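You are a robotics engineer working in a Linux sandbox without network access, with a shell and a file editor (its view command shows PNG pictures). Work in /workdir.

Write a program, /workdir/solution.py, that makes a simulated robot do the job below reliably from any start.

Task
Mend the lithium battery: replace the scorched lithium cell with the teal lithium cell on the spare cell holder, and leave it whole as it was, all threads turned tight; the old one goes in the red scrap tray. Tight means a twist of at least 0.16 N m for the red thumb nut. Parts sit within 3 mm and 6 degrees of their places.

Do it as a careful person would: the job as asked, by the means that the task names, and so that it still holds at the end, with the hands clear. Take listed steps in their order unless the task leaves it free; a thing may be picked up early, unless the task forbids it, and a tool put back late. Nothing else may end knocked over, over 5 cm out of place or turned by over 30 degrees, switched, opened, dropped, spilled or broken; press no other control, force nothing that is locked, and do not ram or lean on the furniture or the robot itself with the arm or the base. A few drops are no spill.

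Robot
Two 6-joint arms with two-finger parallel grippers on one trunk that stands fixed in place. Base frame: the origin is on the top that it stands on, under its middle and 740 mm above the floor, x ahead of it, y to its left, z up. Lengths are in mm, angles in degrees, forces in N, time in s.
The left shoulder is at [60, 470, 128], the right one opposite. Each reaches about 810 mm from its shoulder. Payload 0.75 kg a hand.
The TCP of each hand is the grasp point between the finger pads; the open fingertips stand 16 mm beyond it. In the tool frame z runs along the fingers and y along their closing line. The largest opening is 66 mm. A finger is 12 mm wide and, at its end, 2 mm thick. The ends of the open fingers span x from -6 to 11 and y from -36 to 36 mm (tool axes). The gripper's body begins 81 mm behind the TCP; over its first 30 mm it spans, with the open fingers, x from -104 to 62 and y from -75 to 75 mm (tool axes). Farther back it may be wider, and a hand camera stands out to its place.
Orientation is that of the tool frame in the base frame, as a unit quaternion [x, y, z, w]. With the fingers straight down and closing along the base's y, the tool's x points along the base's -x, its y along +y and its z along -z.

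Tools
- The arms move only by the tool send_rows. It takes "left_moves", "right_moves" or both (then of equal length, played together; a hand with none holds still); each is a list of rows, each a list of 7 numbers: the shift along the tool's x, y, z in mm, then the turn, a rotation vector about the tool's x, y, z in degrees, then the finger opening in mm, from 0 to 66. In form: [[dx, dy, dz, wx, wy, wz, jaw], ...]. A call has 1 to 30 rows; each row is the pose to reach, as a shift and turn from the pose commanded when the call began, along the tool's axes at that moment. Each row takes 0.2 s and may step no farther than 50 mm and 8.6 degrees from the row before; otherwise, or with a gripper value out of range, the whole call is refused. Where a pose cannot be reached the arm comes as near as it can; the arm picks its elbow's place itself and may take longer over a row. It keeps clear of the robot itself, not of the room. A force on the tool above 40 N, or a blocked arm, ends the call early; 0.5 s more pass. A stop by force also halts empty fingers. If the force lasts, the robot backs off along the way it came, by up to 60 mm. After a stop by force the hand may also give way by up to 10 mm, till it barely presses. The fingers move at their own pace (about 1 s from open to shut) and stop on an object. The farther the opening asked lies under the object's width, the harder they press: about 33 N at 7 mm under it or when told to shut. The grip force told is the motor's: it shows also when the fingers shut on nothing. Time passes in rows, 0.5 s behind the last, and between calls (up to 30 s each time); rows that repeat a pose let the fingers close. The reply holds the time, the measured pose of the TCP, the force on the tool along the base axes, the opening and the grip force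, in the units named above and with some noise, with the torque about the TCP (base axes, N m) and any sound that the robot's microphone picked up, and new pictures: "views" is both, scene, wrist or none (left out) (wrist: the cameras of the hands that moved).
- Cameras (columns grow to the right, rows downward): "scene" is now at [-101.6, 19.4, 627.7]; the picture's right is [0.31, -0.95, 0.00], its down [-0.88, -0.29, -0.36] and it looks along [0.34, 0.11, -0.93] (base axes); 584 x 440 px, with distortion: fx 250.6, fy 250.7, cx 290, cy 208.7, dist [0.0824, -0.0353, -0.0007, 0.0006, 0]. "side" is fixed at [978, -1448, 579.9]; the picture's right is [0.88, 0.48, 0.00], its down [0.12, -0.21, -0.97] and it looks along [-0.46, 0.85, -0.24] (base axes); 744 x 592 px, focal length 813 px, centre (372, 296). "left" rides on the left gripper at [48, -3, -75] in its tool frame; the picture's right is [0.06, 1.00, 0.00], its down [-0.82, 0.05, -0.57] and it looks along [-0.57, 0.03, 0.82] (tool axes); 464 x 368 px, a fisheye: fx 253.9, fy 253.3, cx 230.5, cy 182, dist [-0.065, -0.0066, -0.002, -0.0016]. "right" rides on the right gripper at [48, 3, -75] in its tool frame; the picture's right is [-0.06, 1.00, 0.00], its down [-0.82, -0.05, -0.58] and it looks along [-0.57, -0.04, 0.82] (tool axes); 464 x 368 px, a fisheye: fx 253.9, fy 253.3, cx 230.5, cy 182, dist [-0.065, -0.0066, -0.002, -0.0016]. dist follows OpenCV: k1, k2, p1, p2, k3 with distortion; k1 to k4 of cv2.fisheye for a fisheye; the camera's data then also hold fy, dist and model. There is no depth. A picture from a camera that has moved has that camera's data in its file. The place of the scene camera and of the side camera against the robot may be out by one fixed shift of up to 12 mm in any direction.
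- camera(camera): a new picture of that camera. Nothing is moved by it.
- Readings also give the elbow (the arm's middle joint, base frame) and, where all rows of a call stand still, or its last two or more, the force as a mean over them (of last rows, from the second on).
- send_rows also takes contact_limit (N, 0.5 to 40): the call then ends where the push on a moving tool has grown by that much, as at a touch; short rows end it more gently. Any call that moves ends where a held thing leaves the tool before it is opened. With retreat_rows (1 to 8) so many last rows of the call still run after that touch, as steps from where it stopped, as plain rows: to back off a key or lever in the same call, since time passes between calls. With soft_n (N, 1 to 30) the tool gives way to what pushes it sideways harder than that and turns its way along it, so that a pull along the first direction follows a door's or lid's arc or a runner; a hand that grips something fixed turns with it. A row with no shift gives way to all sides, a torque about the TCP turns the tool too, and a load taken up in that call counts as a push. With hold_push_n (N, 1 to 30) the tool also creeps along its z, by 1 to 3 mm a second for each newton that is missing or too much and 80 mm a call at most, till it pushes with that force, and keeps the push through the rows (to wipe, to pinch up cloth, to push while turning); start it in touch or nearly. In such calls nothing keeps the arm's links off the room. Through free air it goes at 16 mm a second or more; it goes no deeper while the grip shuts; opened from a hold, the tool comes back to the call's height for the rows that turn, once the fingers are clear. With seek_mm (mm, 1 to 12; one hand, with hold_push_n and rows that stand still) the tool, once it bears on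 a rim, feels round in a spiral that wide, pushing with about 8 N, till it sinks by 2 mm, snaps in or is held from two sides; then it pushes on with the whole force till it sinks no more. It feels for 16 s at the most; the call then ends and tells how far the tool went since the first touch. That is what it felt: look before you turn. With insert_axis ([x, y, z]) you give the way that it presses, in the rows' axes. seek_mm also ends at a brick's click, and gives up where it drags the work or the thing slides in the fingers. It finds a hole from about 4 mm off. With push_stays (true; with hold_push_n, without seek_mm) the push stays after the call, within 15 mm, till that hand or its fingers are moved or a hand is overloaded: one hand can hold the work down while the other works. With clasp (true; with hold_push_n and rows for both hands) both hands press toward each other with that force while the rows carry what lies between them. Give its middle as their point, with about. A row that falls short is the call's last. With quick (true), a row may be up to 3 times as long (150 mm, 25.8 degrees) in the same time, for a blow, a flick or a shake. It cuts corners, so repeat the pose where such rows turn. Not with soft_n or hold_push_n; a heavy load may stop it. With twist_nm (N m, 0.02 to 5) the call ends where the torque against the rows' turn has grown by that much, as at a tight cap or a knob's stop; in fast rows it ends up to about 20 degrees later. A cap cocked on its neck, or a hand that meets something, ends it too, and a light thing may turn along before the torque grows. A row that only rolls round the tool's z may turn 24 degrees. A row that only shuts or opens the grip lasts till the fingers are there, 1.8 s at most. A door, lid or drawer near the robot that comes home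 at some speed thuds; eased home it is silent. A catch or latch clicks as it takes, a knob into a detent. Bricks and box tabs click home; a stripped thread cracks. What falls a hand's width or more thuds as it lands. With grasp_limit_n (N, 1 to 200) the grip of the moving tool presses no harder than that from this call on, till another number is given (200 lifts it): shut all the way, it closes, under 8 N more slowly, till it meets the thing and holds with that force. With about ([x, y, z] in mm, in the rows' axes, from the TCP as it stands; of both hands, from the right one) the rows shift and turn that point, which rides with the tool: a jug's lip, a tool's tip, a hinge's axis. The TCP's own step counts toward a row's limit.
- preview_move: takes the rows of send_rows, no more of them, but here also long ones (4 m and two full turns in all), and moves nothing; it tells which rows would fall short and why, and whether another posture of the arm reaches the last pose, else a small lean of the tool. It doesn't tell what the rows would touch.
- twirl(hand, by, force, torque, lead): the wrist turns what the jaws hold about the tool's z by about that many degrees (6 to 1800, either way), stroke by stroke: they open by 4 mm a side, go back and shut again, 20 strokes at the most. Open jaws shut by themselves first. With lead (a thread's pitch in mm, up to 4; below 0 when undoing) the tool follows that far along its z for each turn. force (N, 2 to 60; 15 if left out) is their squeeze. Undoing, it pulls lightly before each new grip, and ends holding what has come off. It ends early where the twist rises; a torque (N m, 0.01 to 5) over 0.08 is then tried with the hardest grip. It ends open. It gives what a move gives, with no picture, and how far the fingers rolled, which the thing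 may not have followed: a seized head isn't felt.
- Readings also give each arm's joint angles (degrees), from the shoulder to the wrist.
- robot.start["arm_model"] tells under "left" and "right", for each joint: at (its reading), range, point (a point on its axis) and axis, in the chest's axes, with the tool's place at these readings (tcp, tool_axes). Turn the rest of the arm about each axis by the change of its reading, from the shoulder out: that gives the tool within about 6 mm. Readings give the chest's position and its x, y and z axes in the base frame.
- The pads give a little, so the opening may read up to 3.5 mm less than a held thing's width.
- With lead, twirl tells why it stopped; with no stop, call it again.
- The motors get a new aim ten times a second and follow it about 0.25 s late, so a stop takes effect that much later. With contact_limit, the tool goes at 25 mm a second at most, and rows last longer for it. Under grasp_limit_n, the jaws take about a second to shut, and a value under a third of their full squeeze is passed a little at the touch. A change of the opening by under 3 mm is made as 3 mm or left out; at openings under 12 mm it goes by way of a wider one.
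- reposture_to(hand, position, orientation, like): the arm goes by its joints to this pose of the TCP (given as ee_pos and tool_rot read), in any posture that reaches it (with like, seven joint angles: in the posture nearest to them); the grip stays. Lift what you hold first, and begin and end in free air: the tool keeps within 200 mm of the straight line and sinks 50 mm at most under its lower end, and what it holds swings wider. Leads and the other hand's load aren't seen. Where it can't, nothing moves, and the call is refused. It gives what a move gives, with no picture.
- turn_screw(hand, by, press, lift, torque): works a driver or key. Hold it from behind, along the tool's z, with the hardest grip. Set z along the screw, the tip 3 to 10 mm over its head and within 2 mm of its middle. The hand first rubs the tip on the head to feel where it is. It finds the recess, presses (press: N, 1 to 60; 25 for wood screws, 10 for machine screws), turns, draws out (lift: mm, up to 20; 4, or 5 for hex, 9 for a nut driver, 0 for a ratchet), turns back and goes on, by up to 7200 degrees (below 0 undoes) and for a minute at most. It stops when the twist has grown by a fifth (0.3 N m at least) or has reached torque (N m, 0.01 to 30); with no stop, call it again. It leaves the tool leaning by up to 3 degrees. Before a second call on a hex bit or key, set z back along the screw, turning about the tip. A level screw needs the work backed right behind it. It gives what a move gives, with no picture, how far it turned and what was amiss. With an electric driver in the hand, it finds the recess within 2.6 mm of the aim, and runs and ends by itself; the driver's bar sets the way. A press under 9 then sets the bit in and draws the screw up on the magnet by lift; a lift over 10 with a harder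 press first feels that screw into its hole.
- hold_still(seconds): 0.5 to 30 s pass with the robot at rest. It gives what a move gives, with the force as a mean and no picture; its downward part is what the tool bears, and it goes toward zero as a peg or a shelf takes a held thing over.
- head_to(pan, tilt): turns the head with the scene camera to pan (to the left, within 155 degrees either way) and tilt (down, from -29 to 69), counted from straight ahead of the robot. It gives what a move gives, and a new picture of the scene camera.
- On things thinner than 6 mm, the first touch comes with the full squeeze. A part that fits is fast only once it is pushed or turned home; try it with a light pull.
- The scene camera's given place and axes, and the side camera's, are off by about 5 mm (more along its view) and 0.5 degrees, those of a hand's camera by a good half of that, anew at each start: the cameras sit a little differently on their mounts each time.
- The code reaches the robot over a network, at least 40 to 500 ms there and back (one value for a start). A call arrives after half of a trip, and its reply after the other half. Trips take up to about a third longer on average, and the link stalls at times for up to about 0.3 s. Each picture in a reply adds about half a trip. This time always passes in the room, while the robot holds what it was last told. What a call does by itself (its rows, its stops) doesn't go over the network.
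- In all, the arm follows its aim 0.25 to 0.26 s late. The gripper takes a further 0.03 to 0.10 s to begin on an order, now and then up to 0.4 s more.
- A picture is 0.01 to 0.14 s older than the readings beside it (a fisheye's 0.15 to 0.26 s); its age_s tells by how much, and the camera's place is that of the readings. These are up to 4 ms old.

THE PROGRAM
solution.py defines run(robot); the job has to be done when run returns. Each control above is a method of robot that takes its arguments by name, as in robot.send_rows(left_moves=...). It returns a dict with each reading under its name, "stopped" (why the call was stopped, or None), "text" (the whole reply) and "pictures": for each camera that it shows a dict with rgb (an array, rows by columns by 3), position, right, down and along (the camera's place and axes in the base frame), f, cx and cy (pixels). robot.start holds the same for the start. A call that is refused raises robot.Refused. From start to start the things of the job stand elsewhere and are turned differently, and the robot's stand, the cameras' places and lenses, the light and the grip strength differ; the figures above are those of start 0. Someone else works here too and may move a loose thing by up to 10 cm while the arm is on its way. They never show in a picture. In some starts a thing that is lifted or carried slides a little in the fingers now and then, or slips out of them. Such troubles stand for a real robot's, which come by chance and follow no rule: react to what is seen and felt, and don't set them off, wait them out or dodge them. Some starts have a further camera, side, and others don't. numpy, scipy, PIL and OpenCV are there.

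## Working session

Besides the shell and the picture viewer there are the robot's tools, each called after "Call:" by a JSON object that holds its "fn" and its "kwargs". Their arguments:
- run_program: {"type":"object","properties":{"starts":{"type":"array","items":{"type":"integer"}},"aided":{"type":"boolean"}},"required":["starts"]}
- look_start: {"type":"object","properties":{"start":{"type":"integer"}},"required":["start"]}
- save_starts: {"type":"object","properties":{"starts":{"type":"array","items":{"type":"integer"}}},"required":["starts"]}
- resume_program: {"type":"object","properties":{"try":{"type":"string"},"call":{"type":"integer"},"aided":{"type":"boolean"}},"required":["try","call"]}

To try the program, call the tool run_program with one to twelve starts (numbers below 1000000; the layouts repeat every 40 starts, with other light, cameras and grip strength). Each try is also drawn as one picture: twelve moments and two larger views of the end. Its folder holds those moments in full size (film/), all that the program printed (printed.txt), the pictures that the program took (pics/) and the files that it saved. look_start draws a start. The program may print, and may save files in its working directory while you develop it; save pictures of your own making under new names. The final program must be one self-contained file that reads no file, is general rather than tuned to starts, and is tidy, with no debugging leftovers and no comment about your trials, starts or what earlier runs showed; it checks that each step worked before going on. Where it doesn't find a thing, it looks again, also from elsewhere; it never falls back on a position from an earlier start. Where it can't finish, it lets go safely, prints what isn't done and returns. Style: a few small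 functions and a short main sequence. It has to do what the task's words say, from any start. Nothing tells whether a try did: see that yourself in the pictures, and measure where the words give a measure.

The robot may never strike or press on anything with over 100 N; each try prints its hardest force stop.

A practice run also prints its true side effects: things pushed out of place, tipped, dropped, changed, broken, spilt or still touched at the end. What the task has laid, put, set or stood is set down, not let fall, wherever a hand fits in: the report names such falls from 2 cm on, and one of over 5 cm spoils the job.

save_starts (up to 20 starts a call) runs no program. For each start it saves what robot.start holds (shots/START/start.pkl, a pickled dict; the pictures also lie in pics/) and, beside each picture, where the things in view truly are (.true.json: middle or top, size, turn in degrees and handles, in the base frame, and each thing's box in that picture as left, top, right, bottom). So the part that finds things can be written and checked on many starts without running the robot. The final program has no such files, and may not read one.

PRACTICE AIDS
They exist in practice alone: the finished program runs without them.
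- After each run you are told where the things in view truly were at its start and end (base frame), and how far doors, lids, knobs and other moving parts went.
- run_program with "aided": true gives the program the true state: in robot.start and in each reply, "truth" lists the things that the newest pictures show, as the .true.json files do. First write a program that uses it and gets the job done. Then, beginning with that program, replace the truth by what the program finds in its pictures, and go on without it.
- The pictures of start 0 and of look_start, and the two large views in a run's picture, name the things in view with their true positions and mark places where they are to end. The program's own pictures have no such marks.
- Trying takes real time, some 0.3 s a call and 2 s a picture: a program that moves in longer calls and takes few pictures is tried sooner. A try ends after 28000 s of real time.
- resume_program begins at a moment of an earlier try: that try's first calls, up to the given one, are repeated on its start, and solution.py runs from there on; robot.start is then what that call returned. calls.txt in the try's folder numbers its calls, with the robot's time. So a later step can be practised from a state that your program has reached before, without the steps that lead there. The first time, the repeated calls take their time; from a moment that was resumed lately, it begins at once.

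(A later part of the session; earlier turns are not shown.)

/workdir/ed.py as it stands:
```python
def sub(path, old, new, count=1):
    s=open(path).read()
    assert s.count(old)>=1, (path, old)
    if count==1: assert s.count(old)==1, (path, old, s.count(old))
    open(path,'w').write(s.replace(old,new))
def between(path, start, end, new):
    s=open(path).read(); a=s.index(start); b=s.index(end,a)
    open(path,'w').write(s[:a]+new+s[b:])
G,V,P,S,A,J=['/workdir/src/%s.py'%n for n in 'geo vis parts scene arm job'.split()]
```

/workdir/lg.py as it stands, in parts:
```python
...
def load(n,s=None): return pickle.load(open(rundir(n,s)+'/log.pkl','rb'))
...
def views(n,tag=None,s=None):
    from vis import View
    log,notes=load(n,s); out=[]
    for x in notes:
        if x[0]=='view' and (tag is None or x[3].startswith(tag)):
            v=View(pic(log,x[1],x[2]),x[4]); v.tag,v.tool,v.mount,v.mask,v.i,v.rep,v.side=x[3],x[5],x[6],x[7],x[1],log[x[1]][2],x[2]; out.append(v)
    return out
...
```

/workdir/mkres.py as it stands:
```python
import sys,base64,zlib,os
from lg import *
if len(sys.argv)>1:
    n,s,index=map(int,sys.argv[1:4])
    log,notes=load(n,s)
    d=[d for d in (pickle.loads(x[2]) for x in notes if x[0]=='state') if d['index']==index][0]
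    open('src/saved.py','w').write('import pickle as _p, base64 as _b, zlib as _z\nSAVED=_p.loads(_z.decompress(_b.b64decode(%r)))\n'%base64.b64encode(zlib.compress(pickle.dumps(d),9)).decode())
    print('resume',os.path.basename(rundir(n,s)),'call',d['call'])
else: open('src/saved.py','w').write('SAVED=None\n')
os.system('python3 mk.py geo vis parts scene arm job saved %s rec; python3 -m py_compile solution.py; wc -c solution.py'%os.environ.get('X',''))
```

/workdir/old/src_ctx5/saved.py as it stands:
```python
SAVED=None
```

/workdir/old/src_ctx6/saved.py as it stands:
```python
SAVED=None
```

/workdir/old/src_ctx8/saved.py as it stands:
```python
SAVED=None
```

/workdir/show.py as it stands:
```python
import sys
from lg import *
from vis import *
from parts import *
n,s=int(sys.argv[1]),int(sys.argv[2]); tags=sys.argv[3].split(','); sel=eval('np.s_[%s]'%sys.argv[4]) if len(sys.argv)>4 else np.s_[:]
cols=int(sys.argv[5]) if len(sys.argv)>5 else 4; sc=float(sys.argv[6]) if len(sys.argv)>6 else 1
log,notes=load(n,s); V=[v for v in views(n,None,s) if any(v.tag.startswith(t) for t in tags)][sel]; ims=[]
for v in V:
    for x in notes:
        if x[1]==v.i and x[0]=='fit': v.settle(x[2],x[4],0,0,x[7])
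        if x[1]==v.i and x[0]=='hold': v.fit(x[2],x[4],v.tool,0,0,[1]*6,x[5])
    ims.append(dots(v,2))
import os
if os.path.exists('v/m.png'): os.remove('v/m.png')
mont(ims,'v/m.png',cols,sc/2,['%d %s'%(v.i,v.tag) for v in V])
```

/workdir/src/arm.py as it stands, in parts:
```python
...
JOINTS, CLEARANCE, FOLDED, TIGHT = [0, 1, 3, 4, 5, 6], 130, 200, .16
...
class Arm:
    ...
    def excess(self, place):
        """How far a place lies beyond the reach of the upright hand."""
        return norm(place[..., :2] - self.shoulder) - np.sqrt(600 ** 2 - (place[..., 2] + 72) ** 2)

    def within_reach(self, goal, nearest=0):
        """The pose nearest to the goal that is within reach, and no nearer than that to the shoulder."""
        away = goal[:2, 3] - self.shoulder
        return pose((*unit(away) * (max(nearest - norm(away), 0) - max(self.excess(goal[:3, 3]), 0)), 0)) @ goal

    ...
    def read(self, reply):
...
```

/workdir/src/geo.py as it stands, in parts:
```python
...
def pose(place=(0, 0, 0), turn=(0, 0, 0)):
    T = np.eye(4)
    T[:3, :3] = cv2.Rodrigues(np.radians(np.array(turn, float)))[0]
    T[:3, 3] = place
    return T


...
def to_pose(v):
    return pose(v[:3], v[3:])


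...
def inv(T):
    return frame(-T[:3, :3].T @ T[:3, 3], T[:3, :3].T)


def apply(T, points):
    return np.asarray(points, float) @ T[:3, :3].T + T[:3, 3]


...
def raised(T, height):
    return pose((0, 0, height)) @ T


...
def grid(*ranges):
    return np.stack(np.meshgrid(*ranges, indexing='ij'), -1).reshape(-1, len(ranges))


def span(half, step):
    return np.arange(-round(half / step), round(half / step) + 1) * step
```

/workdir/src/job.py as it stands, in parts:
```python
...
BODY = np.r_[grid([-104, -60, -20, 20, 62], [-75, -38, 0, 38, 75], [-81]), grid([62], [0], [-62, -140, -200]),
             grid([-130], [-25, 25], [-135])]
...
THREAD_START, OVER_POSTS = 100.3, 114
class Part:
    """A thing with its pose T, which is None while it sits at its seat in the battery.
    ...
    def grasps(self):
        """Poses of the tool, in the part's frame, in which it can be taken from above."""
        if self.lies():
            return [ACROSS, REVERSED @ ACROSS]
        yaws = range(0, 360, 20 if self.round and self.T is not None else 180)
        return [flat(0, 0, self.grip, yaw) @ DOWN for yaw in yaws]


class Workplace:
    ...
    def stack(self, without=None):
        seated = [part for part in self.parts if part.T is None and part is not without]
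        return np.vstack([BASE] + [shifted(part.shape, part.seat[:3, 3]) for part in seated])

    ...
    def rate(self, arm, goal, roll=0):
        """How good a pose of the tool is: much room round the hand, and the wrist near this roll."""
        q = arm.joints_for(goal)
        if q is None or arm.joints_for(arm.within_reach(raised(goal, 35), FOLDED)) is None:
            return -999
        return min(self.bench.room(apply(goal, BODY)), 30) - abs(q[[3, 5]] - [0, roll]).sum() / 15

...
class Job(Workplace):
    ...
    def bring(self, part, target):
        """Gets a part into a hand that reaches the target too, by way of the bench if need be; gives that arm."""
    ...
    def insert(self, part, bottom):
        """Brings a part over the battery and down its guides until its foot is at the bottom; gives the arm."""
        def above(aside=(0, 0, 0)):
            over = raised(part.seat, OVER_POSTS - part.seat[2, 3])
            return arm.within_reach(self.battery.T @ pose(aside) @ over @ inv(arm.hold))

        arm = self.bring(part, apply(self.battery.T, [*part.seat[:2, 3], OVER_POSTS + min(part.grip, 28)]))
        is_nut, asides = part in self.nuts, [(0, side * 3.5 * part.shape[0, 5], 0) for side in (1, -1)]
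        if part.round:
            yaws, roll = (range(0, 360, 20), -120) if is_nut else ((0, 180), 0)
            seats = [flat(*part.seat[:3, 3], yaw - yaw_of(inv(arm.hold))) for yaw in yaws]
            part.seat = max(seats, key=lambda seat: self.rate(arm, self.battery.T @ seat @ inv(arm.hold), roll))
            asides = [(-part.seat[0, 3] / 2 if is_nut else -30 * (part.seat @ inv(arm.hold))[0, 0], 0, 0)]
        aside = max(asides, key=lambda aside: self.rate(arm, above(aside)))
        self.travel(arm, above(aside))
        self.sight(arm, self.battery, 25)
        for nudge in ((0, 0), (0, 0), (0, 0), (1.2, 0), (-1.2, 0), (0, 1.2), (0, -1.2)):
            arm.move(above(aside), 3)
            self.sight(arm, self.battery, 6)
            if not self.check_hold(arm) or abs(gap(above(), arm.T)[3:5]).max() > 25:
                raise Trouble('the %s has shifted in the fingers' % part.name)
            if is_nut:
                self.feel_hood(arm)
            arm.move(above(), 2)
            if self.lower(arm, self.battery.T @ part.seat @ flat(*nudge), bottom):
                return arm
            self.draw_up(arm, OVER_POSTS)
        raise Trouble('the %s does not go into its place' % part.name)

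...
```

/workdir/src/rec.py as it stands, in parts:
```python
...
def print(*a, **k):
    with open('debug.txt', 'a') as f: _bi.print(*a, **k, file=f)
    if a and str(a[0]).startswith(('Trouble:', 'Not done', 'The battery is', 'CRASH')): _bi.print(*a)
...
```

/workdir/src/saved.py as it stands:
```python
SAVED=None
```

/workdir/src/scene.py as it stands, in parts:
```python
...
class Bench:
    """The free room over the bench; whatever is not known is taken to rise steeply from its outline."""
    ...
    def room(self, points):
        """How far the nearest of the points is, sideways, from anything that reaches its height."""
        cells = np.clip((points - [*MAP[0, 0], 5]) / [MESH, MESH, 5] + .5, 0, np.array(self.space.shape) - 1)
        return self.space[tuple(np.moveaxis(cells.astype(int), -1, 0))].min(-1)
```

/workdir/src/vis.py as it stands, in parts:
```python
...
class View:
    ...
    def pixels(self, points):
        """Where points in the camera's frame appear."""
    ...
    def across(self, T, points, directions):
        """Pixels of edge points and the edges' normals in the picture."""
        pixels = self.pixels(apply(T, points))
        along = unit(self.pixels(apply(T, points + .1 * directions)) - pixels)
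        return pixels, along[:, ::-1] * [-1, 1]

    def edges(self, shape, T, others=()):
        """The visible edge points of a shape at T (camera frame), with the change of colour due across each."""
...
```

```bash
cd /workdir; python3 show.py 57 1071 "sight battery 25" -3: 3 1.2; cat src/vis.py
```

```text
from geo import *
# ---------------------------------------------------------------- pictures and shapes

BENCH, GREY, DARK, BLACK = (135, 170, 125), (118, 116, 107), (58, 57, 52), (35, 30, 30)
RED, TEAL, BROWN, WHITE = (205, 60, 48), (56, 170, 150), (65, 45, 35), (225, 220, 210)
ORANGE, BLUE, BRASS, BEIGE = (230, 120, 35), (35, 65, 150), (200, 160, 70), (215, 205, 175)


def box(x, y, z0, z1, length, width, colour):
    return [0, x, y, (z0 + z1) / 2, length / 2, width / 2, (z1 - z0) / 2, *colour]


def rod(x, y, z0, z1, width, colour):
    return [1, *box(x, y, z0, z1, width, width, colour)[1:]]


def shifted(shape, place):
    return shape + np.r_[0, place, np.zeros(6)]


def corners(shape):
    return (shape[:, None, 1:4] + shape[:, None, 4:7] * grid([-1, 1], [-1, 1], [-1, 1])).reshape(-1, 3)


def cast(shape, T, rays):
    """Distance and colour at which rays from the origin meet a shape placed at T."""
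    eye, half = inv(T)[:3, 3] - shape[:, 1:4], shape[:, 4:7]
    d = (rays @ T[:3, :3])[:, None] + 1e-9
    near, far = (-eye - half * np.sign(d)) / d, (-eye + half * np.sign(d)) / d
    a, b = (d[..., :2] ** 2).sum(-1), (d[..., :2] * eye[:, :2]).sum(-1)
    square = b * b - a * ((eye[:, :2] ** 2).sum(-1) - half[:, 0] ** 2)
    root, is_rod = np.sqrt(abs(square)) * np.sign(square), shape[:, 0] > 0
    enter = np.where(is_rod, (-b - root) / a, near[..., :2].max(-1))
    leave = np.where(is_rod, (-b + root) / a, far[..., :2].min(-1))
    depth = np.maximum(enter, near[..., 2])
    depth[(depth > np.minimum(leave, far[..., 2])) | (depth < 0)] = 1e4
    hit = np.arange(len(rays)), depth.argmin(1)
    return depth[hit], shape[hit[1], 7:] * np.where(enter[hit] > near[..., 2][hit], .7, 1)[:, None]


def paint(bodies, rays):
    depth, colour = np.full(len(rays), 9e3), np.tile(np.array(BENCH, float), (len(rays), 1))
    for shape, T in bodies:
        d, c = cast(shape, T, rays)
        colour[d < depth] = c[d < depth]
        depth = np.minimum(depth, d)
    return depth, colour


def outline(shape, eye):
    """Points on a shape's edges as seen from the eye, and the edges' directions."""
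    rows = []
    for solid in shape:
        middle, half = solid[1:4], solid[4:7]
        levels = np.array([[0, 0, 1], [0, 0, -1]])[:2 if half[2] > .3 else 1]
        if solid[0]:
            angles = np.linspace(0, 2 * np.pi, max(12, int(4 * half[0])), endpoint=False)
            ring = np.c_[np.cos(angles), np.sin(angles), 0 * angles]
            rows += [np.c_[middle + (ring + z) * half, np.cross([0, 0, 1], ring)] for z in levels]
            x, y, _ = eye - middle
            angles = np.arctan2(y, x) + np.arccos(min(1, half[0] / np.hypot(x, y))) * np.array([1, -1])
            uprights, lines = np.c_[np.cos(angles), np.sin(angles), 0 * angles], []
        else:
            uprights = np.array([[1, 1, 0], [1, -1, 0], [-1, -1, 0], [-1, 1, 0]])
            lines = [(uprights[i] + z, uprights[i - 1] + z) for z in levels for i in range(4)]
        for a, b in lines + [(c - levels[0], c + levels[0]) for c in uprights]:
            count = int(norm((b - a) * half) / 2.5)
            along = (np.arange(count)[:, None] + .5) / max(count, 1)
            rows.append(np.c_[middle + (a + along * (b - a)) * half, np.tile(unit(b - a), (count, 1))])
    return np.hsplit(np.vstack(rows), 2)


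class View:
    """A picture with its lens; T is the camera's pose and mask the pixels that show the room."""

    def __init__(self, picture, T=None):
        self.rgb = picture['rgb']
        self.image = cv2.GaussianBlur(self.rgb.astype(np.float32), (0, 0), .7)
        self.fisheye, self.dist = picture.get('model') == 'fisheye', np.array(picture.get('dist', np.zeros(5)), float)
        fx, fy = picture['f'], picture.get('fy', picture['f'])
        self.K = np.array([[fx, 0, picture['cx']], [0, fy, picture['cy']], [0, 0, 1]])
        given = frame(picture['position'], np.c_[picture['right'], picture['down'], picture['along']])
        self.T = given if T is None else T
        self.mask = np.zeros(self.rgb.shape[:2], np.uint8)
        cv2.circle(self.mask, (int(picture['cx']), int(picture['cy'])), 245 if self.fisheye else 999, 1, -1)
        self.mask[:3] = self.mask[-3:] = self.mask[:, :3] = self.mask[:, -3:] = 0

    def pixels(self, points):
        """Where points in the camera's frame appear."""
        k, r = self.dist, norm(points[..., :2]) + 1e-9
        if self.fisheye:
            t = np.arctan2(r, points[..., 2])
            bent = t * np.polyval([*k[::-1], 1], t * t)
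        else:
            t = np.minimum(r / np.maximum(points[..., 2], 1e-3), 1.7)
            bent = t * np.polyval([k[4], k[1], k[0], 1], t * t)
        return points[..., :2] * (bent / r)[..., None] * np.diag(self.K)[:2] + self.K[:2, 2]

    def rays(self, pixels):
        undistort = cv2.fisheye.undistortPoints if self.fisheye else cv2.undistortPoints
        xy = undistort(np.array(pixels, float).reshape(-1, 1, 2), self.K, self.dist)[:, 0]
        return unit(np.c_[xy, np.ones(len(xy))])

    def sample(self, pixels, image=None):
        image, spots = self.image if image is None else image, pixels.reshape(len(pixels), -1, 2).astype(np.float32)
        values = cv2.remap(image, spots, None, cv2.INTER_CUBIC, borderMode=cv2.BORDER_REPLICATE)
        return values.reshape(*pixels.shape[:-1], -1)

    def shows(self, pixels):
        column, row = np.clip(np.round(pixels).astype(int), 0, np.array(self.mask.shape[::-1]) - 1).T
        return self.mask[row, column] > 0

    def across(self, T, points, directions):
        """Pixels of edge points and the edges' normals in the picture."""
        pixels = self.pixels(apply(T, points))
        along = unit(self.pixels(apply(T, points + .1 * directions)) - pixels)
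        return pixels, along[:, ::-1] * [-1, 1]

    def edges(self, shape, T, others=()):
        """The visible edge points of a shape at T (camera frame), with the change of colour due across each."""
        points, directions = outline(shape, inv(T)[:3, 3])
        pixels, normals = self.across(T, points, directions)
        seen, bodies = apply(T, points), [(shape, T), *others]
        keep = self.shows(pixels) & (seen[:, 2] > 10)
        keep[keep] = paint(bodies, unit(seen[keep]))[0] > norm(seen[keep]) - .5
        change = np.zeros_like(points)
        if keep.any():
            sides = [paint(bodies, self.rays((pixels + side * normals)[keep]))[1] for side in (1, -1)]
            change[keep] = sides[0] - sides[1]
        change -= .5 * change.mean(1, keepdims=True)
        keep = norm(change) > 15
        return points[keep], directions[keep], unit(change[keep])

    def snap(self, pixels, normals, change, reach):
        """The nearby pixels at which the colour changes as it should, and how clearly (0 to 1)."""
        steps = np.arange(-reach - 1, reach + 1.1, .5)
        profile = (self.sample(pixels[:, None] + normals[:, None] * steps[:, None]) * change[:, None]).sum(-1)
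        slope = profile[:, 2:] - profile[:, :-2]
        a, b, c, steps = slope[:, :-2], slope[:, 1:-1], slope[:, 2:], steps[2:-2]
        peaks = b * (b >= a) * (b >= c)
        peak = np.arange(len(b)), (peaks * np.exp(-.5 * (steps / reach) ** 2)).argmax(1)
        shift = steps[peak[1]] + .25 * np.clip((a - c)[peak] / np.minimum((a - 2 * b + c)[peak], -1e-6), -2, 2)
        return pixels + shift[:, None] * normals, np.clip((peaks[peak] - 3) / 10, 0, 1)

    def search(self, edges, poses, blur):
        """The pose among many whose edges match the picture best."""
        points, directions, change = (a[::len(a) // 150 + 1] for a in edges)
        step = self.across(poses[len(poses) // 2], points, directions)[1] * blur * 1.6
        image, scores = cv2.GaussianBlur(self.image, (0, 0), blur), []
        for some in np.array_split(poses, len(poses) // 2000 + 1):
            pixels = self.pixels(points @ some[:, :3, :3].transpose(0, 2, 1) + some[:, None, :3, 3])
            match = ((self.sample(pixels + step, image) - self.sample(pixels - step, image)) * change).sum(-1)
            scores.append(np.tanh(np.maximum(match, -10) / 40).mean(1))
        return poses[np.concatenate(scores).argmax()]

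    def refine(self, edges_at, prior, slack, T, reaches):
        """Pulls the pose T onto the edges in the picture; gives it, the share of edges met and their weight."""
        v, hold = to_vector(inv(prior) @ T), 1 / np.square(slack)
        for reach in reaches:
            points, directions, change = edges_at(prior @ to_pose(v))
            if len(points) < 12:
                return T, 0, np.diag(hold)
            pixels, normals = self.across(prior @ to_pose(v), points, directions)
            found, clear = self.snap(pixels, normals, change, reach)

            def miss(v):
                return ((self.pixels(apply(prior @ to_pose(v), points)) - found) * normals).sum(1)

            for _ in range(4):
                r = miss(v)
                J = np.stack([miss(v + .01 * e) - r for e in np.eye(6)], 1) / .01
                weighted = J.T * clear / (4 + (8 * r / reach) ** 2)
                v = v - np.linalg.solve(weighted @ J + np.diag(hold), weighted @ r + hold * v)
        self.last = points, prior @ to_pose(v), clear * (abs(miss(v)) < 1)  #DEV
        return prior @ to_pose(v), np.mean(clear * (abs(miss(v)) < 1)), weighted @ J

    def fit(self, shape, guess, pivot, reach, turn, slack, others=()):
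        """Match and pose of a shape that lies within reach and turn of the guess, along the pivot's axes."""
        to_camera, inside = inv(self.T), inv(pivot) @ guess
        others = [(s, to_camera @ T) for s, T in others]

        def edges_at(T):
            points, directions, change = self.edges(shape, T @ inside, others)
            return apply(inside, points), directions @ inside[:3, :3].T, change

        T = prior = to_camera @ pivot
        for blur in (3, 1.2):
            edges, step = edges_at(T), 1.6 * blur * norm(prior[:3, 3]) / self.K[0, 0]
            if len(edges[0]) < 12:
                return 0, guess
            swing = min(turn, np.degrees(step / abs(edges[0][:, :2]).max())) or 1
            moves = grid(span(reach, step), span(reach, step), [0], span(turn, swing))
            T = self.search(edges, T @ np.array([flat(*move) for move in moves]), blur)
            reach, turn = min(reach, 1.5 * step), min(turn, 1.5 * swing)
        T, match, self.weight = self.refine(edges_at, prior, slack, T, (5, 3, 2, 1.5))
        return match, self.T @ T @ inside

    def settle(self, shape, guess, reach, turn, others=(), rise=2):
        """Match and pose of a shape that rests level, within about rise of the guessed height."""
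        points = apply(guess, corners(shape))
        pivot = flat(*points.mean(0)[:2], points[:, 2].max(), yaw_of(guess))
        match, T = self.fit(shape, guess, pivot, reach, turn, [9 + reach, 9 + reach, rise, .7, .7, .1 + turn], others)
        move = inv(pivot) @ T @ inv(guess) @ pivot
        return match, pivot @ flat(*move[:3, 3], yaw_of(move)) @ inv(pivot) @ guess
```

View /workdir/v/m.png

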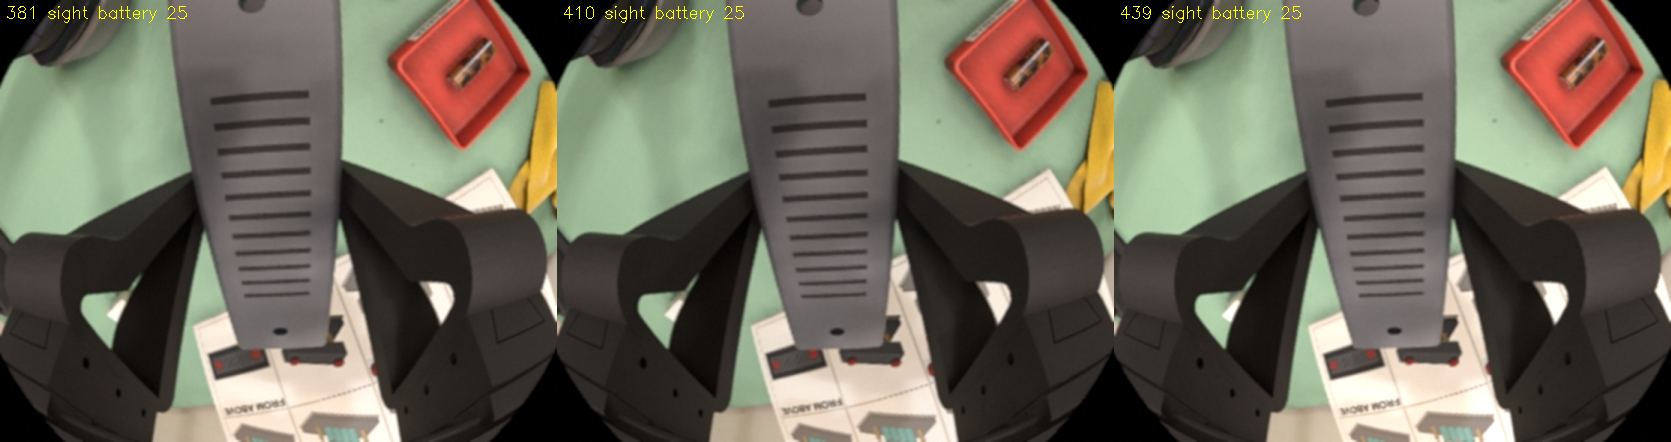

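```bash
cd /workdir; cat > off.py <<'E'
from lg import *
import time
from job import *
import job as JJ, arm as AA
class R: 
    notes=[]; log=[]
JJ.REC=AA.REC=R
_src=open('src/rec.py').read()
def _thaw(x, parts):
    if isinstance(x, tuple) and len(x) == 2 and isinstance(x[0], str) and x[0] == '#part': return parts[x[1]]
    if isinstance(x, list): return [_thaw(y, parts) for y in x]
    return x
def job_at(log,notes,index):
    class Rob: start=log[0][2]
    L=[d for d in (pickle.loads(x[2]) for x in notes if x[0]=='state') if d['index']==index]
    if not L: return None
    S=L[0]; job=Job(Rob)
    parts = [Part.__new__(Part) for _ in S['parts']]
    for p, d in zip(parts, S['parts']): p.__dict__.update(d)
    job.__dict__.update({k: _thaw(v, parts) for k, v in S['job'].items()})
    job.hood = job.layers[2]
    for a, d in zip(job.arms, S['arms']): a.__dict__.update({k: _thaw(v, parts) for k, v in d.items()})
    if 'space' in S: job.bench = Bench.__new__(Bench); job.bench.space = S['space'].astype(np.float32)
    return job
def all_runs(ns):
    for n in ns:
        for d in sorted(glob.glob('/workdir/runs/%03d_start*'%n)):
            try: yield (d.split('/')[-1],)+pickle.load(open(d+'/log.pkl','rb'))
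            except FileNotFoundError: pass
E
cat > t_aside.py <<'E'
from off import *
seen=set(); jobs={}
for name,log,notes in all_runs([57,55,54,48,47,46]):
    lay=int(name.split('start')[1])%40
    job=job_at(log,notes,11)
    if job is None or lay in seen and name!='057_start1071': continue
    seen.add(lay); job.robot=None
    for a in job.arms: a.robot=a.reply=None
    jobs[name]=job
pickle.dump(jobs,open('jobs11.pkl','wb')); print(len(seen))
E
python3 t_aside.py; cat > t_aside2.py <<'E'
from off import *
jobs=pickle.load(open('jobs11.pkl','rb'))
for name,job in jobs.items():
    part=job.hood
    for arm in job.arms:
        if arm.excess(apply(job.battery.T,[0,0,OVER_POSTS+28]))>0: continue
        for g in part.grasps():
            def above(aside=(0,0,0)): return arm.within_reach(job.battery.T @ pose(aside) @ raised(part.seat, OVER_POSTS - part.seat[2, 3]) @ g)
            if job.rate(arm,above())<max(job.rate(arm,arm.within_reach(job.battery.T@raised(part.seat,54)@h)) for h in part.grasps())-5: continue
            res=[(job.rate(arm,above((0,s*71,0))), (inv(job.battery.T)@above((0,s*71,0)))[1,3], job.bench.room(apply(above((0,s*71,0)),BODY))) for s in (1,-1)]
            if abs(max(res)[1])<66 or max(res)[2]<15: print(name,arm.side,np.array(res).round().tolist())
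E
python3 t_aside2.py
```

```text
39
057_start1037 left [[-6.0, 71.0, -4.0], [-13.0, -71.0, -12.0]]
057_start1037 right [[-8.0, 71.0, -5.0], [20.0, -51.0, 24.0]]
057_start1038 left [[-25.0, 71.0, -24.0], [28.0, -57.0, 80.0]]
057_start1071 right [[-4.0, 71.0, 4.0], [22.0, -38.0, 65.0]]
055_start1027 left [[-23.0, 71.0, -21.0], [-7.0, -71.0, -4.0]]
055_start1027 right [[-25.0, 71.0, -23.0], [-21.0, -71.0, -20.0]]
055_start1032 left [[-18.0, 71.0, -16.0], [-17.0, -71.0, -14.0]]
055_start1032 right [[-17.0, 71.0, -16.0], [-20.0, -71.0, -20.0]]
054_start1015 left [[-28.0, 71.0, -17.0], [-13.0, -71.0, -4.0]]
054_start1015 left [[-35.0, 71.0, -33.0], [9.0, -71.0, 12.0]]
054_start1015 right [[-18.0, 71.0, -17.0], [-4.0, -71.0, -4.0]]
054_start1016 right [[-43.0, 71.0, -39.0], [26.0, -49.0, 81.0]]
054_start1016 right [[-12.0, 71.0, -4.0], [22.0, -49.0, 90.0]]
054_start1020 left [[-33.0, 71.0, -31.0], [-7.0, -71.0, -4.0]]
054_start1020 right [[-33.0, 71.0, -31.0], [-4.0, -71.0, -4.0]]
048_start88 right [[1.0, 71.0, 5.0], [25.0, -48.0, 40.0]]
048_start91 right [[27.0, 45.0, 48.0], [18.0, -71.0, 20.0]]
046_start46 right [[14.0, 71.0, 16.0], [27.0, -37.0, 87.0]]
```

```bash
cd /workdir; cat > t_aside2.py <<'E'
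from off import *
jobs=pickle.load(open('jobs11.pkl','rb'))
for name,job in jobs.items():
  for part in (job.hood,job.layers[0]):
    for arm in job.arms:
        if arm.excess(apply(job.battery.T,[0,0,OVER_POSTS+min(part.grip,28)]))>0: continue
        for g in part.grasps():
            def raw(aside=(0,0,0)): return job.battery.T @ pose(aside) @ raised(part.seat, OVER_POSTS - part.seat[2, 3]) @ g
            def above(aside=(0,0,0)): return arm.within_reach(raw(aside))
            if job.rate(arm,above())<max(job.rate(arm,arm.within_reach(job.battery.T@raised(part.seat,54)@h)) for h in part.grasps())-5: continue
            w=3.5*part.shape[0,5]
            res=[(job.rate(arm,above(a))-max(arm.excess(raw(a)[:3,3]),0)-abs(a[0])/5, a[0],(inv(job.battery.T)@above(a))[1,3], job.bench.room(apply(above(a),BODY))) for a in grid([-50,-25,0,25,50],[w,-w],[0])]
            b=max(res)
            if abs(b[2])<w-5 or b[3]<15 or b[1]: print(name,part.name,arm.side,np.array(b).round().tolist(),'room at seat',job.bench.room(apply(above(),BODY)).round(), job.bench.room(apply(job.battery.T@part.seat@g,BODY)).round())
E
python3 t_aside2.py
```

```text
057_start1037 hood left [18.0, -50.0, 71.0, 40.0] room at seat 56.0 48.0
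057_start1037 hood right [-4.0, 0.0, -51.0, 24.0] room at seat 68.0 68.0
057_start1037 spacer left [23.0, -25.0, 53.0, 32.0] room at seat 55.0 44.0
057_start1038 hood left [18.0, 50.0, -71.0, 60.0] room at seat 39.0 39.0
057_start1038 spacer left [23.0, 25.0, -53.0, 84.0] room at seat 39.0 39.0
057_start1071 hood right [13.0, -25.0, 71.0, 26.0] room at seat 28.0 28.0
057_start1071 spacer right [13.0, -50.0, -53.0, 56.0] room at seat 28.0 28.0
055_start1027 hood left [7.0, -50.0, -71.0, 20.0] room at seat 20.0 20.0
055_start1027 hood right [16.0, 50.0, 71.0, 28.0] room at seat 20.0 20.0
055_start1027 spacer left [20.0, -25.0, -53.0, 28.0] room at seat 20.0 20.0
055_start1027 spacer right [14.0, 50.0, 53.0, 25.0] room at seat 20.0 20.0
055_start1032 hood left [-17.0, 0.0, -71.0, -14.0] room at seat 55.0 51.0
055_start1032 hood right [3.0, 50.0, 71.0, 14.0] room at seat 51.0 43.0
055_start1032 spacer left [3.0, -50.0, -53.0, 16.0] room at seat 55.0 49.0
055_start1032 spacer right [10.0, 50.0, 53.0, 21.0] room at seat 50.0 40.0
054_start1015 hood left [10.0, 50.0, 71.0, 35.0] room at seat 28.0 28.0
054_start1015 hood left [15.0, -50.0, -71.0, 28.0] room at seat 22.0 22.0
054_start1015 hood right [5.0, 25.0, 71.0, 11.0] room at seat 28.0 28.0
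054_start1015 spacer left [10.0, 50.0, 53.0, 37.0] room at seat 28.0 28.0
054_start1015 spacer right [18.0, -25.0, -53.0, 24.0] room at seat 28.0 28.0
054_start1016 hood right [12.0, -50.0, -68.0, 80.0] room at seat 31.0 31.0
054_start1016 hood right [12.0, -50.0, 71.0, 47.0] room at seat 43.0 43.0
054_start1020 hood left [9.0, -50.0, -67.0, 28.0] room at seat 12.0 12.0
054_start1020 hood right [7.0, -25.0, -71.0, 12.0] room at seat 11.0 11.0
054_start1020 spacer left [20.0, -25.0, -53.0, 28.0] room at seat 12.0 12.0
054_start1020 spacer right [19.0, -25.0, -53.0, 25.0] room at seat 11.0 11.0
048_start88 hood right [16.0, -50.0, 71.0, 43.0] room at seat 72.0 72.0
048_start88 spacer right [21.0, -25.0, 53.0, 36.0] room at seat 72.0 72.0
048_start91 hood right [22.0, -25.0, -71.0, 40.0] room at seat 56.0 48.0
```

```bash
cd /workdir; cat > t_vis.py <<'E'
from off import *
log,notes=load(57,1071)
V=[v for v in views(57,None,1071) if v.tag.startswith('sight battery 25')]
for index,v in ((9,V[1]),(10,V[2]),(11,V[3])):
    job=job_at(log,notes,index); part=job.layers[index-9]; g=part.grasps()[0]; w=3.5*part.shape[0,5]
    print(part.name, v.side)
    for y in (w,-w,.7*w,-.7*w,.5*w):
        row=[]
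        for x in (-50,-25,0,25,50):
            tool=pose((x,y,0))@raised(part.seat, OVER_POSTS - part.seat[2, 3])@g
            cam=inv(tool@v.mount)
            P,D,C=v.edges(job.stack(),cam,[(part.shape,cam@tool@inv(g))])
            if len(P)<12: row.append('--'); continue
            piv=pose((0,0,90))
            px,n=v.across(cam,P,D)
            Jm=np.stack([((v.pixels(apply(cam@piv@to_pose(e*.01)@inv(piv),P))-px)*n).sum(1)/.01 for e in np.eye(6)],1)
            cov=np.linalg.inv(Jm.T@Jm/4+np.diag(1/np.square([15,15,.01,.7,.7,3])))
            row.append('%3d %s'%(len(P),np.sqrt(np.diag(cov))[[0,1,5]].round(2)))
        print('  y %.0f'%y,*row,sep=' | ')
E
python3 t_vis.py
```

```text
spacer right
  y 53 | 116 [0.32 0.6  0.66] | 206 [0.19 0.29 0.46] | 304 [0.18 0.18 0.31] | 451 [0.18 0.15 0.24] | 425 [0.16 0.16 0.26]
  y -53 | 129 [0.3  0.48 0.57] | 221 [0.19 0.26 0.41] | 310 [0.19 0.17 0.32] | 435 [0.18 0.15 0.23] | 381 [0.16 0.17 0.29]
  y 37 | 128 [0.4  0.36 0.41] | 188 [0.19 0.24 0.33] | 257 [0.18 0.19 0.32] | 353 [0.21 0.15 0.27] | 335 [0.19 0.16 0.27]
  y -37 | 107 [0.36 0.61 0.62] | 211 [0.19 0.27 0.4 ] | 301 [0.19 0.18 0.3 ] | 426 [0.18 0.14 0.21] | 343 [0.17 0.16 0.28]
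  y 27 | 101 [0.52 0.46 0.42] | 110 [0.29 0.39 0.48] | 141 [0.27 0.25 0.37] | 172 [0.3  0.2  0.33] | 147 [0.29 0.23 0.36]
board left
  y 48 | 135 [0.22 0.49 0.53] | 186 [0.21 0.26 0.33] | 179 [0.25 0.21 0.29] | 198 [0.26 0.18 0.3 ] | 179 [0.26 0.21 0.29]
  y -48 | 135 [0.22 0.49 0.53] | 188 [0.2  0.26 0.33] | 202 [0.23 0.19 0.25] | 205 [0.25 0.18 0.29] | 187 [0.26 0.2  0.27]
  y 33 | 112 [0.23 0.56 0.52] | 148 [0.22 0.3  0.36] | 147 [0.25 0.21 0.36] | 175 [0.26 0.17 0.32] | 144 [0.27 0.2  0.33]
  y -33 | 109 [0.23 0.58 0.53] | 147 [0.22 0.3  0.36] | 158 [0.25 0.2  0.34] | 182 [0.26 0.17 0.31] | 155 [0.27 0.19 0.35]
  y 24 |  90 [0.3  0.66 0.58] | 124 [0.24 0.35 0.38] | 125 [0.26 0.23 0.35] | 145 [0.27 0.19 0.33] | 123 [0.28 0.22 0.33]
hood right
  y 71 | 246 [0.19 0.18 0.18] | 279 [0.18 0.22 0.28] | 306 [0.22 0.15 0.25] | 345 [0.21 0.12 0.24] | 325 [0.24 0.12 0.24]
  y -71 | 232 [0.18 0.4  0.44] | 310 [0.17 0.22 0.3 ] | 327 [0.21 0.14 0.25] | 345 [0.21 0.12 0.25] | 317 [0.24 0.14 0.23]
  y 50 | 131 [0.23 0.26 0.3 ] | 147 [0.21 0.37 0.54] | 131 [0.25 0.25 0.44] | 158 [0.23 0.16 0.35] | 129 [0.29 0.18 0.39]
  y -50 | 201 [0.18 0.18 0.18] | 243 [0.17 0.17 0.21] | 211 [0.24 0.16 0.3 ] | 257 [0.21 0.13 0.27] | 216 [0.24 0.14 0.29]
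  y 36 | 121 [0.41 0.25 0.24] | 122 [0.42 0.24 0.3 ] | 139 [0.49 0.22 0.32] | 149 [0.44 0.17 0.36] | 141 [0.62 0.18 0.36]
```

```bash
cd /workdir; python3 - <<'E'
from ed import *
sub(J,'''        arm = self.bring(part, apply(self.battery.T, [*part.seat[:2, 3], OVER_POSTS + min(part.grip, 28)]))
        is_nut, asides = part in self.nuts, [(0, side * 3.5 * part.shape[0, 5], 0) for side in (1, -1)]
''','''        def outlook(aside):
            beyond = max(arm.excess(apply(self.battery.T, [*aside[:2], CLEARANCE + part.grip])), 0)
            return self.rate(arm, above(aside)) - beyond - abs(aside[0]) / 5

        arm = self.bring(part, apply(self.battery.T, [*part.seat[:2, 3], OVER_POSTS + min(part.grip, 28)]))
        is_nut, asides = part in self.nuts, grid(span(46, 23), np.array([3.5, -3.5]) * part.shape[0, 5], [0])
''')
sub(J,"aside = max(asides, key=lambda aside: self.rate(arm, above(aside)))","aside = max(asides, key=outlook)")
E
sed -i 's/max(arm.excess(raw(a)\[:3,3\]),0)/max(arm.excess(apply(job.battery.T,[*a[:2],130+part.grip])),0)/; s/\[-50,-25,0,25,50\]/span(46,23)/' t_aside2.py; python3 t_aside2.py | grep hood; python3 mkres.py 57 1071 11
```

```text
057_start1037 hood left [19.0, -46.0, 71.0, 35.0] room at seat 56.0 48.0
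057_start1037 hood right [-8.0, 0.0, 71.0, -5.0] room at seat 68.0 68.0
057_start1038 hood left [18.0, 46.0, -71.0, 60.0] room at seat 39.0 39.0
057_start1071 hood right [13.0, -46.0, 71.0, 47.0] room at seat 28.0 28.0
055_start1027 hood left [6.0, -46.0, -71.0, 20.0] room at seat 20.0 20.0
055_start1027 hood right [10.0, 46.0, 71.0, 24.0] room at seat 20.0 20.0
055_start1032 hood left [-17.0, 0.0, -71.0, -14.0] room at seat 55.0 51.0
055_start1032 hood right [1.0, 46.0, 71.0, 11.0] room at seat 51.0 43.0
054_start1015 hood left [10.0, 46.0, 71.0, 30.0] room at seat 28.0 28.0
054_start1015 hood left [12.0, -46.0, -71.0, 24.0] room at seat 22.0 22.0
054_start1015 hood right [6.0, -46.0, -71.0, 16.0] room at seat 28.0 28.0
054_start1016 hood right [5.0, -46.0, -66.0, 84.0] room at seat 31.0 31.0
054_start1016 hood right [13.0, -46.0, 71.0, 47.0] room at seat 43.0 43.0
054_start1020 hood left [6.0, -46.0, -69.0, 28.0] room at seat 12.0 12.0
054_start1020 hood right [7.0, -23.0, -71.0, 12.0] room at seat 11.0 11.0
048_start88 hood right [16.0, -46.0, 71.0, 39.0] room at seat 72.0 72.0
048_start91 hood right [23.0, -23.0, -71.0, 40.0] room at seat 56.0 48.0
566201 solution.py
resume 057_start1071 call 307
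```

Call:
{"fn": "resume_program", "kwargs": {"try": "057_start1071", "call": 307}}

```text
start 1071: the program ran to its end; ended at 1065 s after 148 calls; force stops 0; side effects: none; picture: runs/058_start1071/film.png
truly, at the start (base frame, mm): battery base middle [154.0, 49.0, 52.0], turned -34.0 degrees; teal lithium cell middle [128.0, 67.0, 41.0], turned -34.0 degrees; teal lithium cell middle [146.0, 55.0, 41.0], turned -34.0 degrees; teal lithium cell middle [261.0, -171.0, 33.0], turned 118.0 degrees; teal lithium cell middle [180.0, 31.0, 41.0], turned -34.0 degrees; grey battery hood middle [154.0, 49.0, 78.0], turned -34.0 degrees; red thumb nut middle [105.0, 83.0, 102.0], turned -34.0 degrees; red thumb nut middle [204.0, 15.0, 102.0], turned -34.0 degrees; scorched lithium cell middle [163.0, 43.0, 41.0], turned -34.0 degrees; red scrap tray top [241.0, 231.0, 4.0], turned -77.0 degrees; battery leaflet middle [454.0, 10.0, 133.0], turned -91.0 degrees; yellow polishing cloth middle [423.0, 360.0, 18.0], its own corners [[497.0, 340.0, 1.0], [512.0, 424.0, 7.0], [339.0, 337.0, 1.0], [414.0, 234.0, 1.0]], 29% lying open; red scrap tray middle [241.0, 231.0, 14.0], turned -77.0 degrees; spare cell holder middle [282.0, -255.0, 11.0], turned -82.0 degrees
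truly, at the end (base frame, mm): battery base middle [158.0, 53.0, 52.0], turned -36.0 degrees; teal lithium cell middle [132.0, 71.0, 41.0], turned -36.0 degrees; teal lithium cell middle [149.0, 59.0, 41.0], turned -36.0 degrees; teal lithium cell middle [166.0, 47.0, 41.0], turned -9.0 degrees; teal lithium cell middle [183.0, 34.0, 41.0], turned -36.0 degrees; grey battery hood middle [158.0, 52.0, 78.0], turned -36.0 degrees; red thumb nut middle [109.0, 88.0, 102.0], turned -48.0 degrees; red thumb nut middle [206.0, 18.0, 102.0], turned -91.0 degrees; scorched lithium cell middle [242.0, 235.0, 13.0], turned 14.0 degrees; red scrap tray top [241.0, 232.0, 4.0], turned -77.0 degrees; spare cell holder middle [282.0, -255.0, 11.0], turned -82.0 degrees; red scrap tray middle [241.0, 232.0, 14.0], turned -77.0 degrees; yellow polishing cloth middle [423.0, 360.0, 18.0], its own corners [[497.0, 340.0, 1.0], [512.0, 424.0, 7.0], [339.0, 337.0, 1.0], [414.0, 234.0, 1.0]], 29% lying open
The battery is mended.
```

```bash
cd /workdir; sed -n '1,14p' runs/058_start1071/debug.txt | cut -c1-120; ls runs/058_start1071; python3 mkres.py
```

```text
   sight hood 25 hood [-2.3  0.8  0.  -1.1] 0.70
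   sight hood 5 hood [-0.9 -0.2  0.4  0. ] 0.88
   hold hood [ 0.1 -0.3 -0.3  0.  -0.4  0. ] z 32.3 0.93 41.0 px 1.2 
   sight battery 25 battery [-0.9  0.1  0.  -1. ] 0.80
   sight battery 6 battery [-0.1 -0.   0.  -0.1] 0.92
   hold hood [ 0.6 -0.2  0.1  0.4 -0.7 -0.2] z 31.9 0.95 41.0 px 3.0 
   gate 104 [ 0.6 -0.6] [0.4 0.2 0.1] at 94.4 
   gate 68 [-0.2  0.3] [ 0.7  0.9 -0. ] at 61.0 
   hold hood [-0.5  0.  -0.4 -0.2  0.2  0.2] z 32.4 0.96 41.0 px 2.1 
   sight hood 6 battery [-0.5 -0.8  0.   0.3] 0.90
   seat hood [ 1.9 -0.5  2.2  0.2 -1.5 -0.3] 0.96 
== 12 fasten the nut call 343 t=771
   sight nut 25 nut [ 0.5  0.5 -0.4 -0. ] 1.00
   sight nut 5 nut [-0.6 -0.9 -0.3  0. ] 0.96
calls.txt
debug.txt
film
film.png
log.pkl
pics
printed.txt
solution.py
73506 solution.py
```

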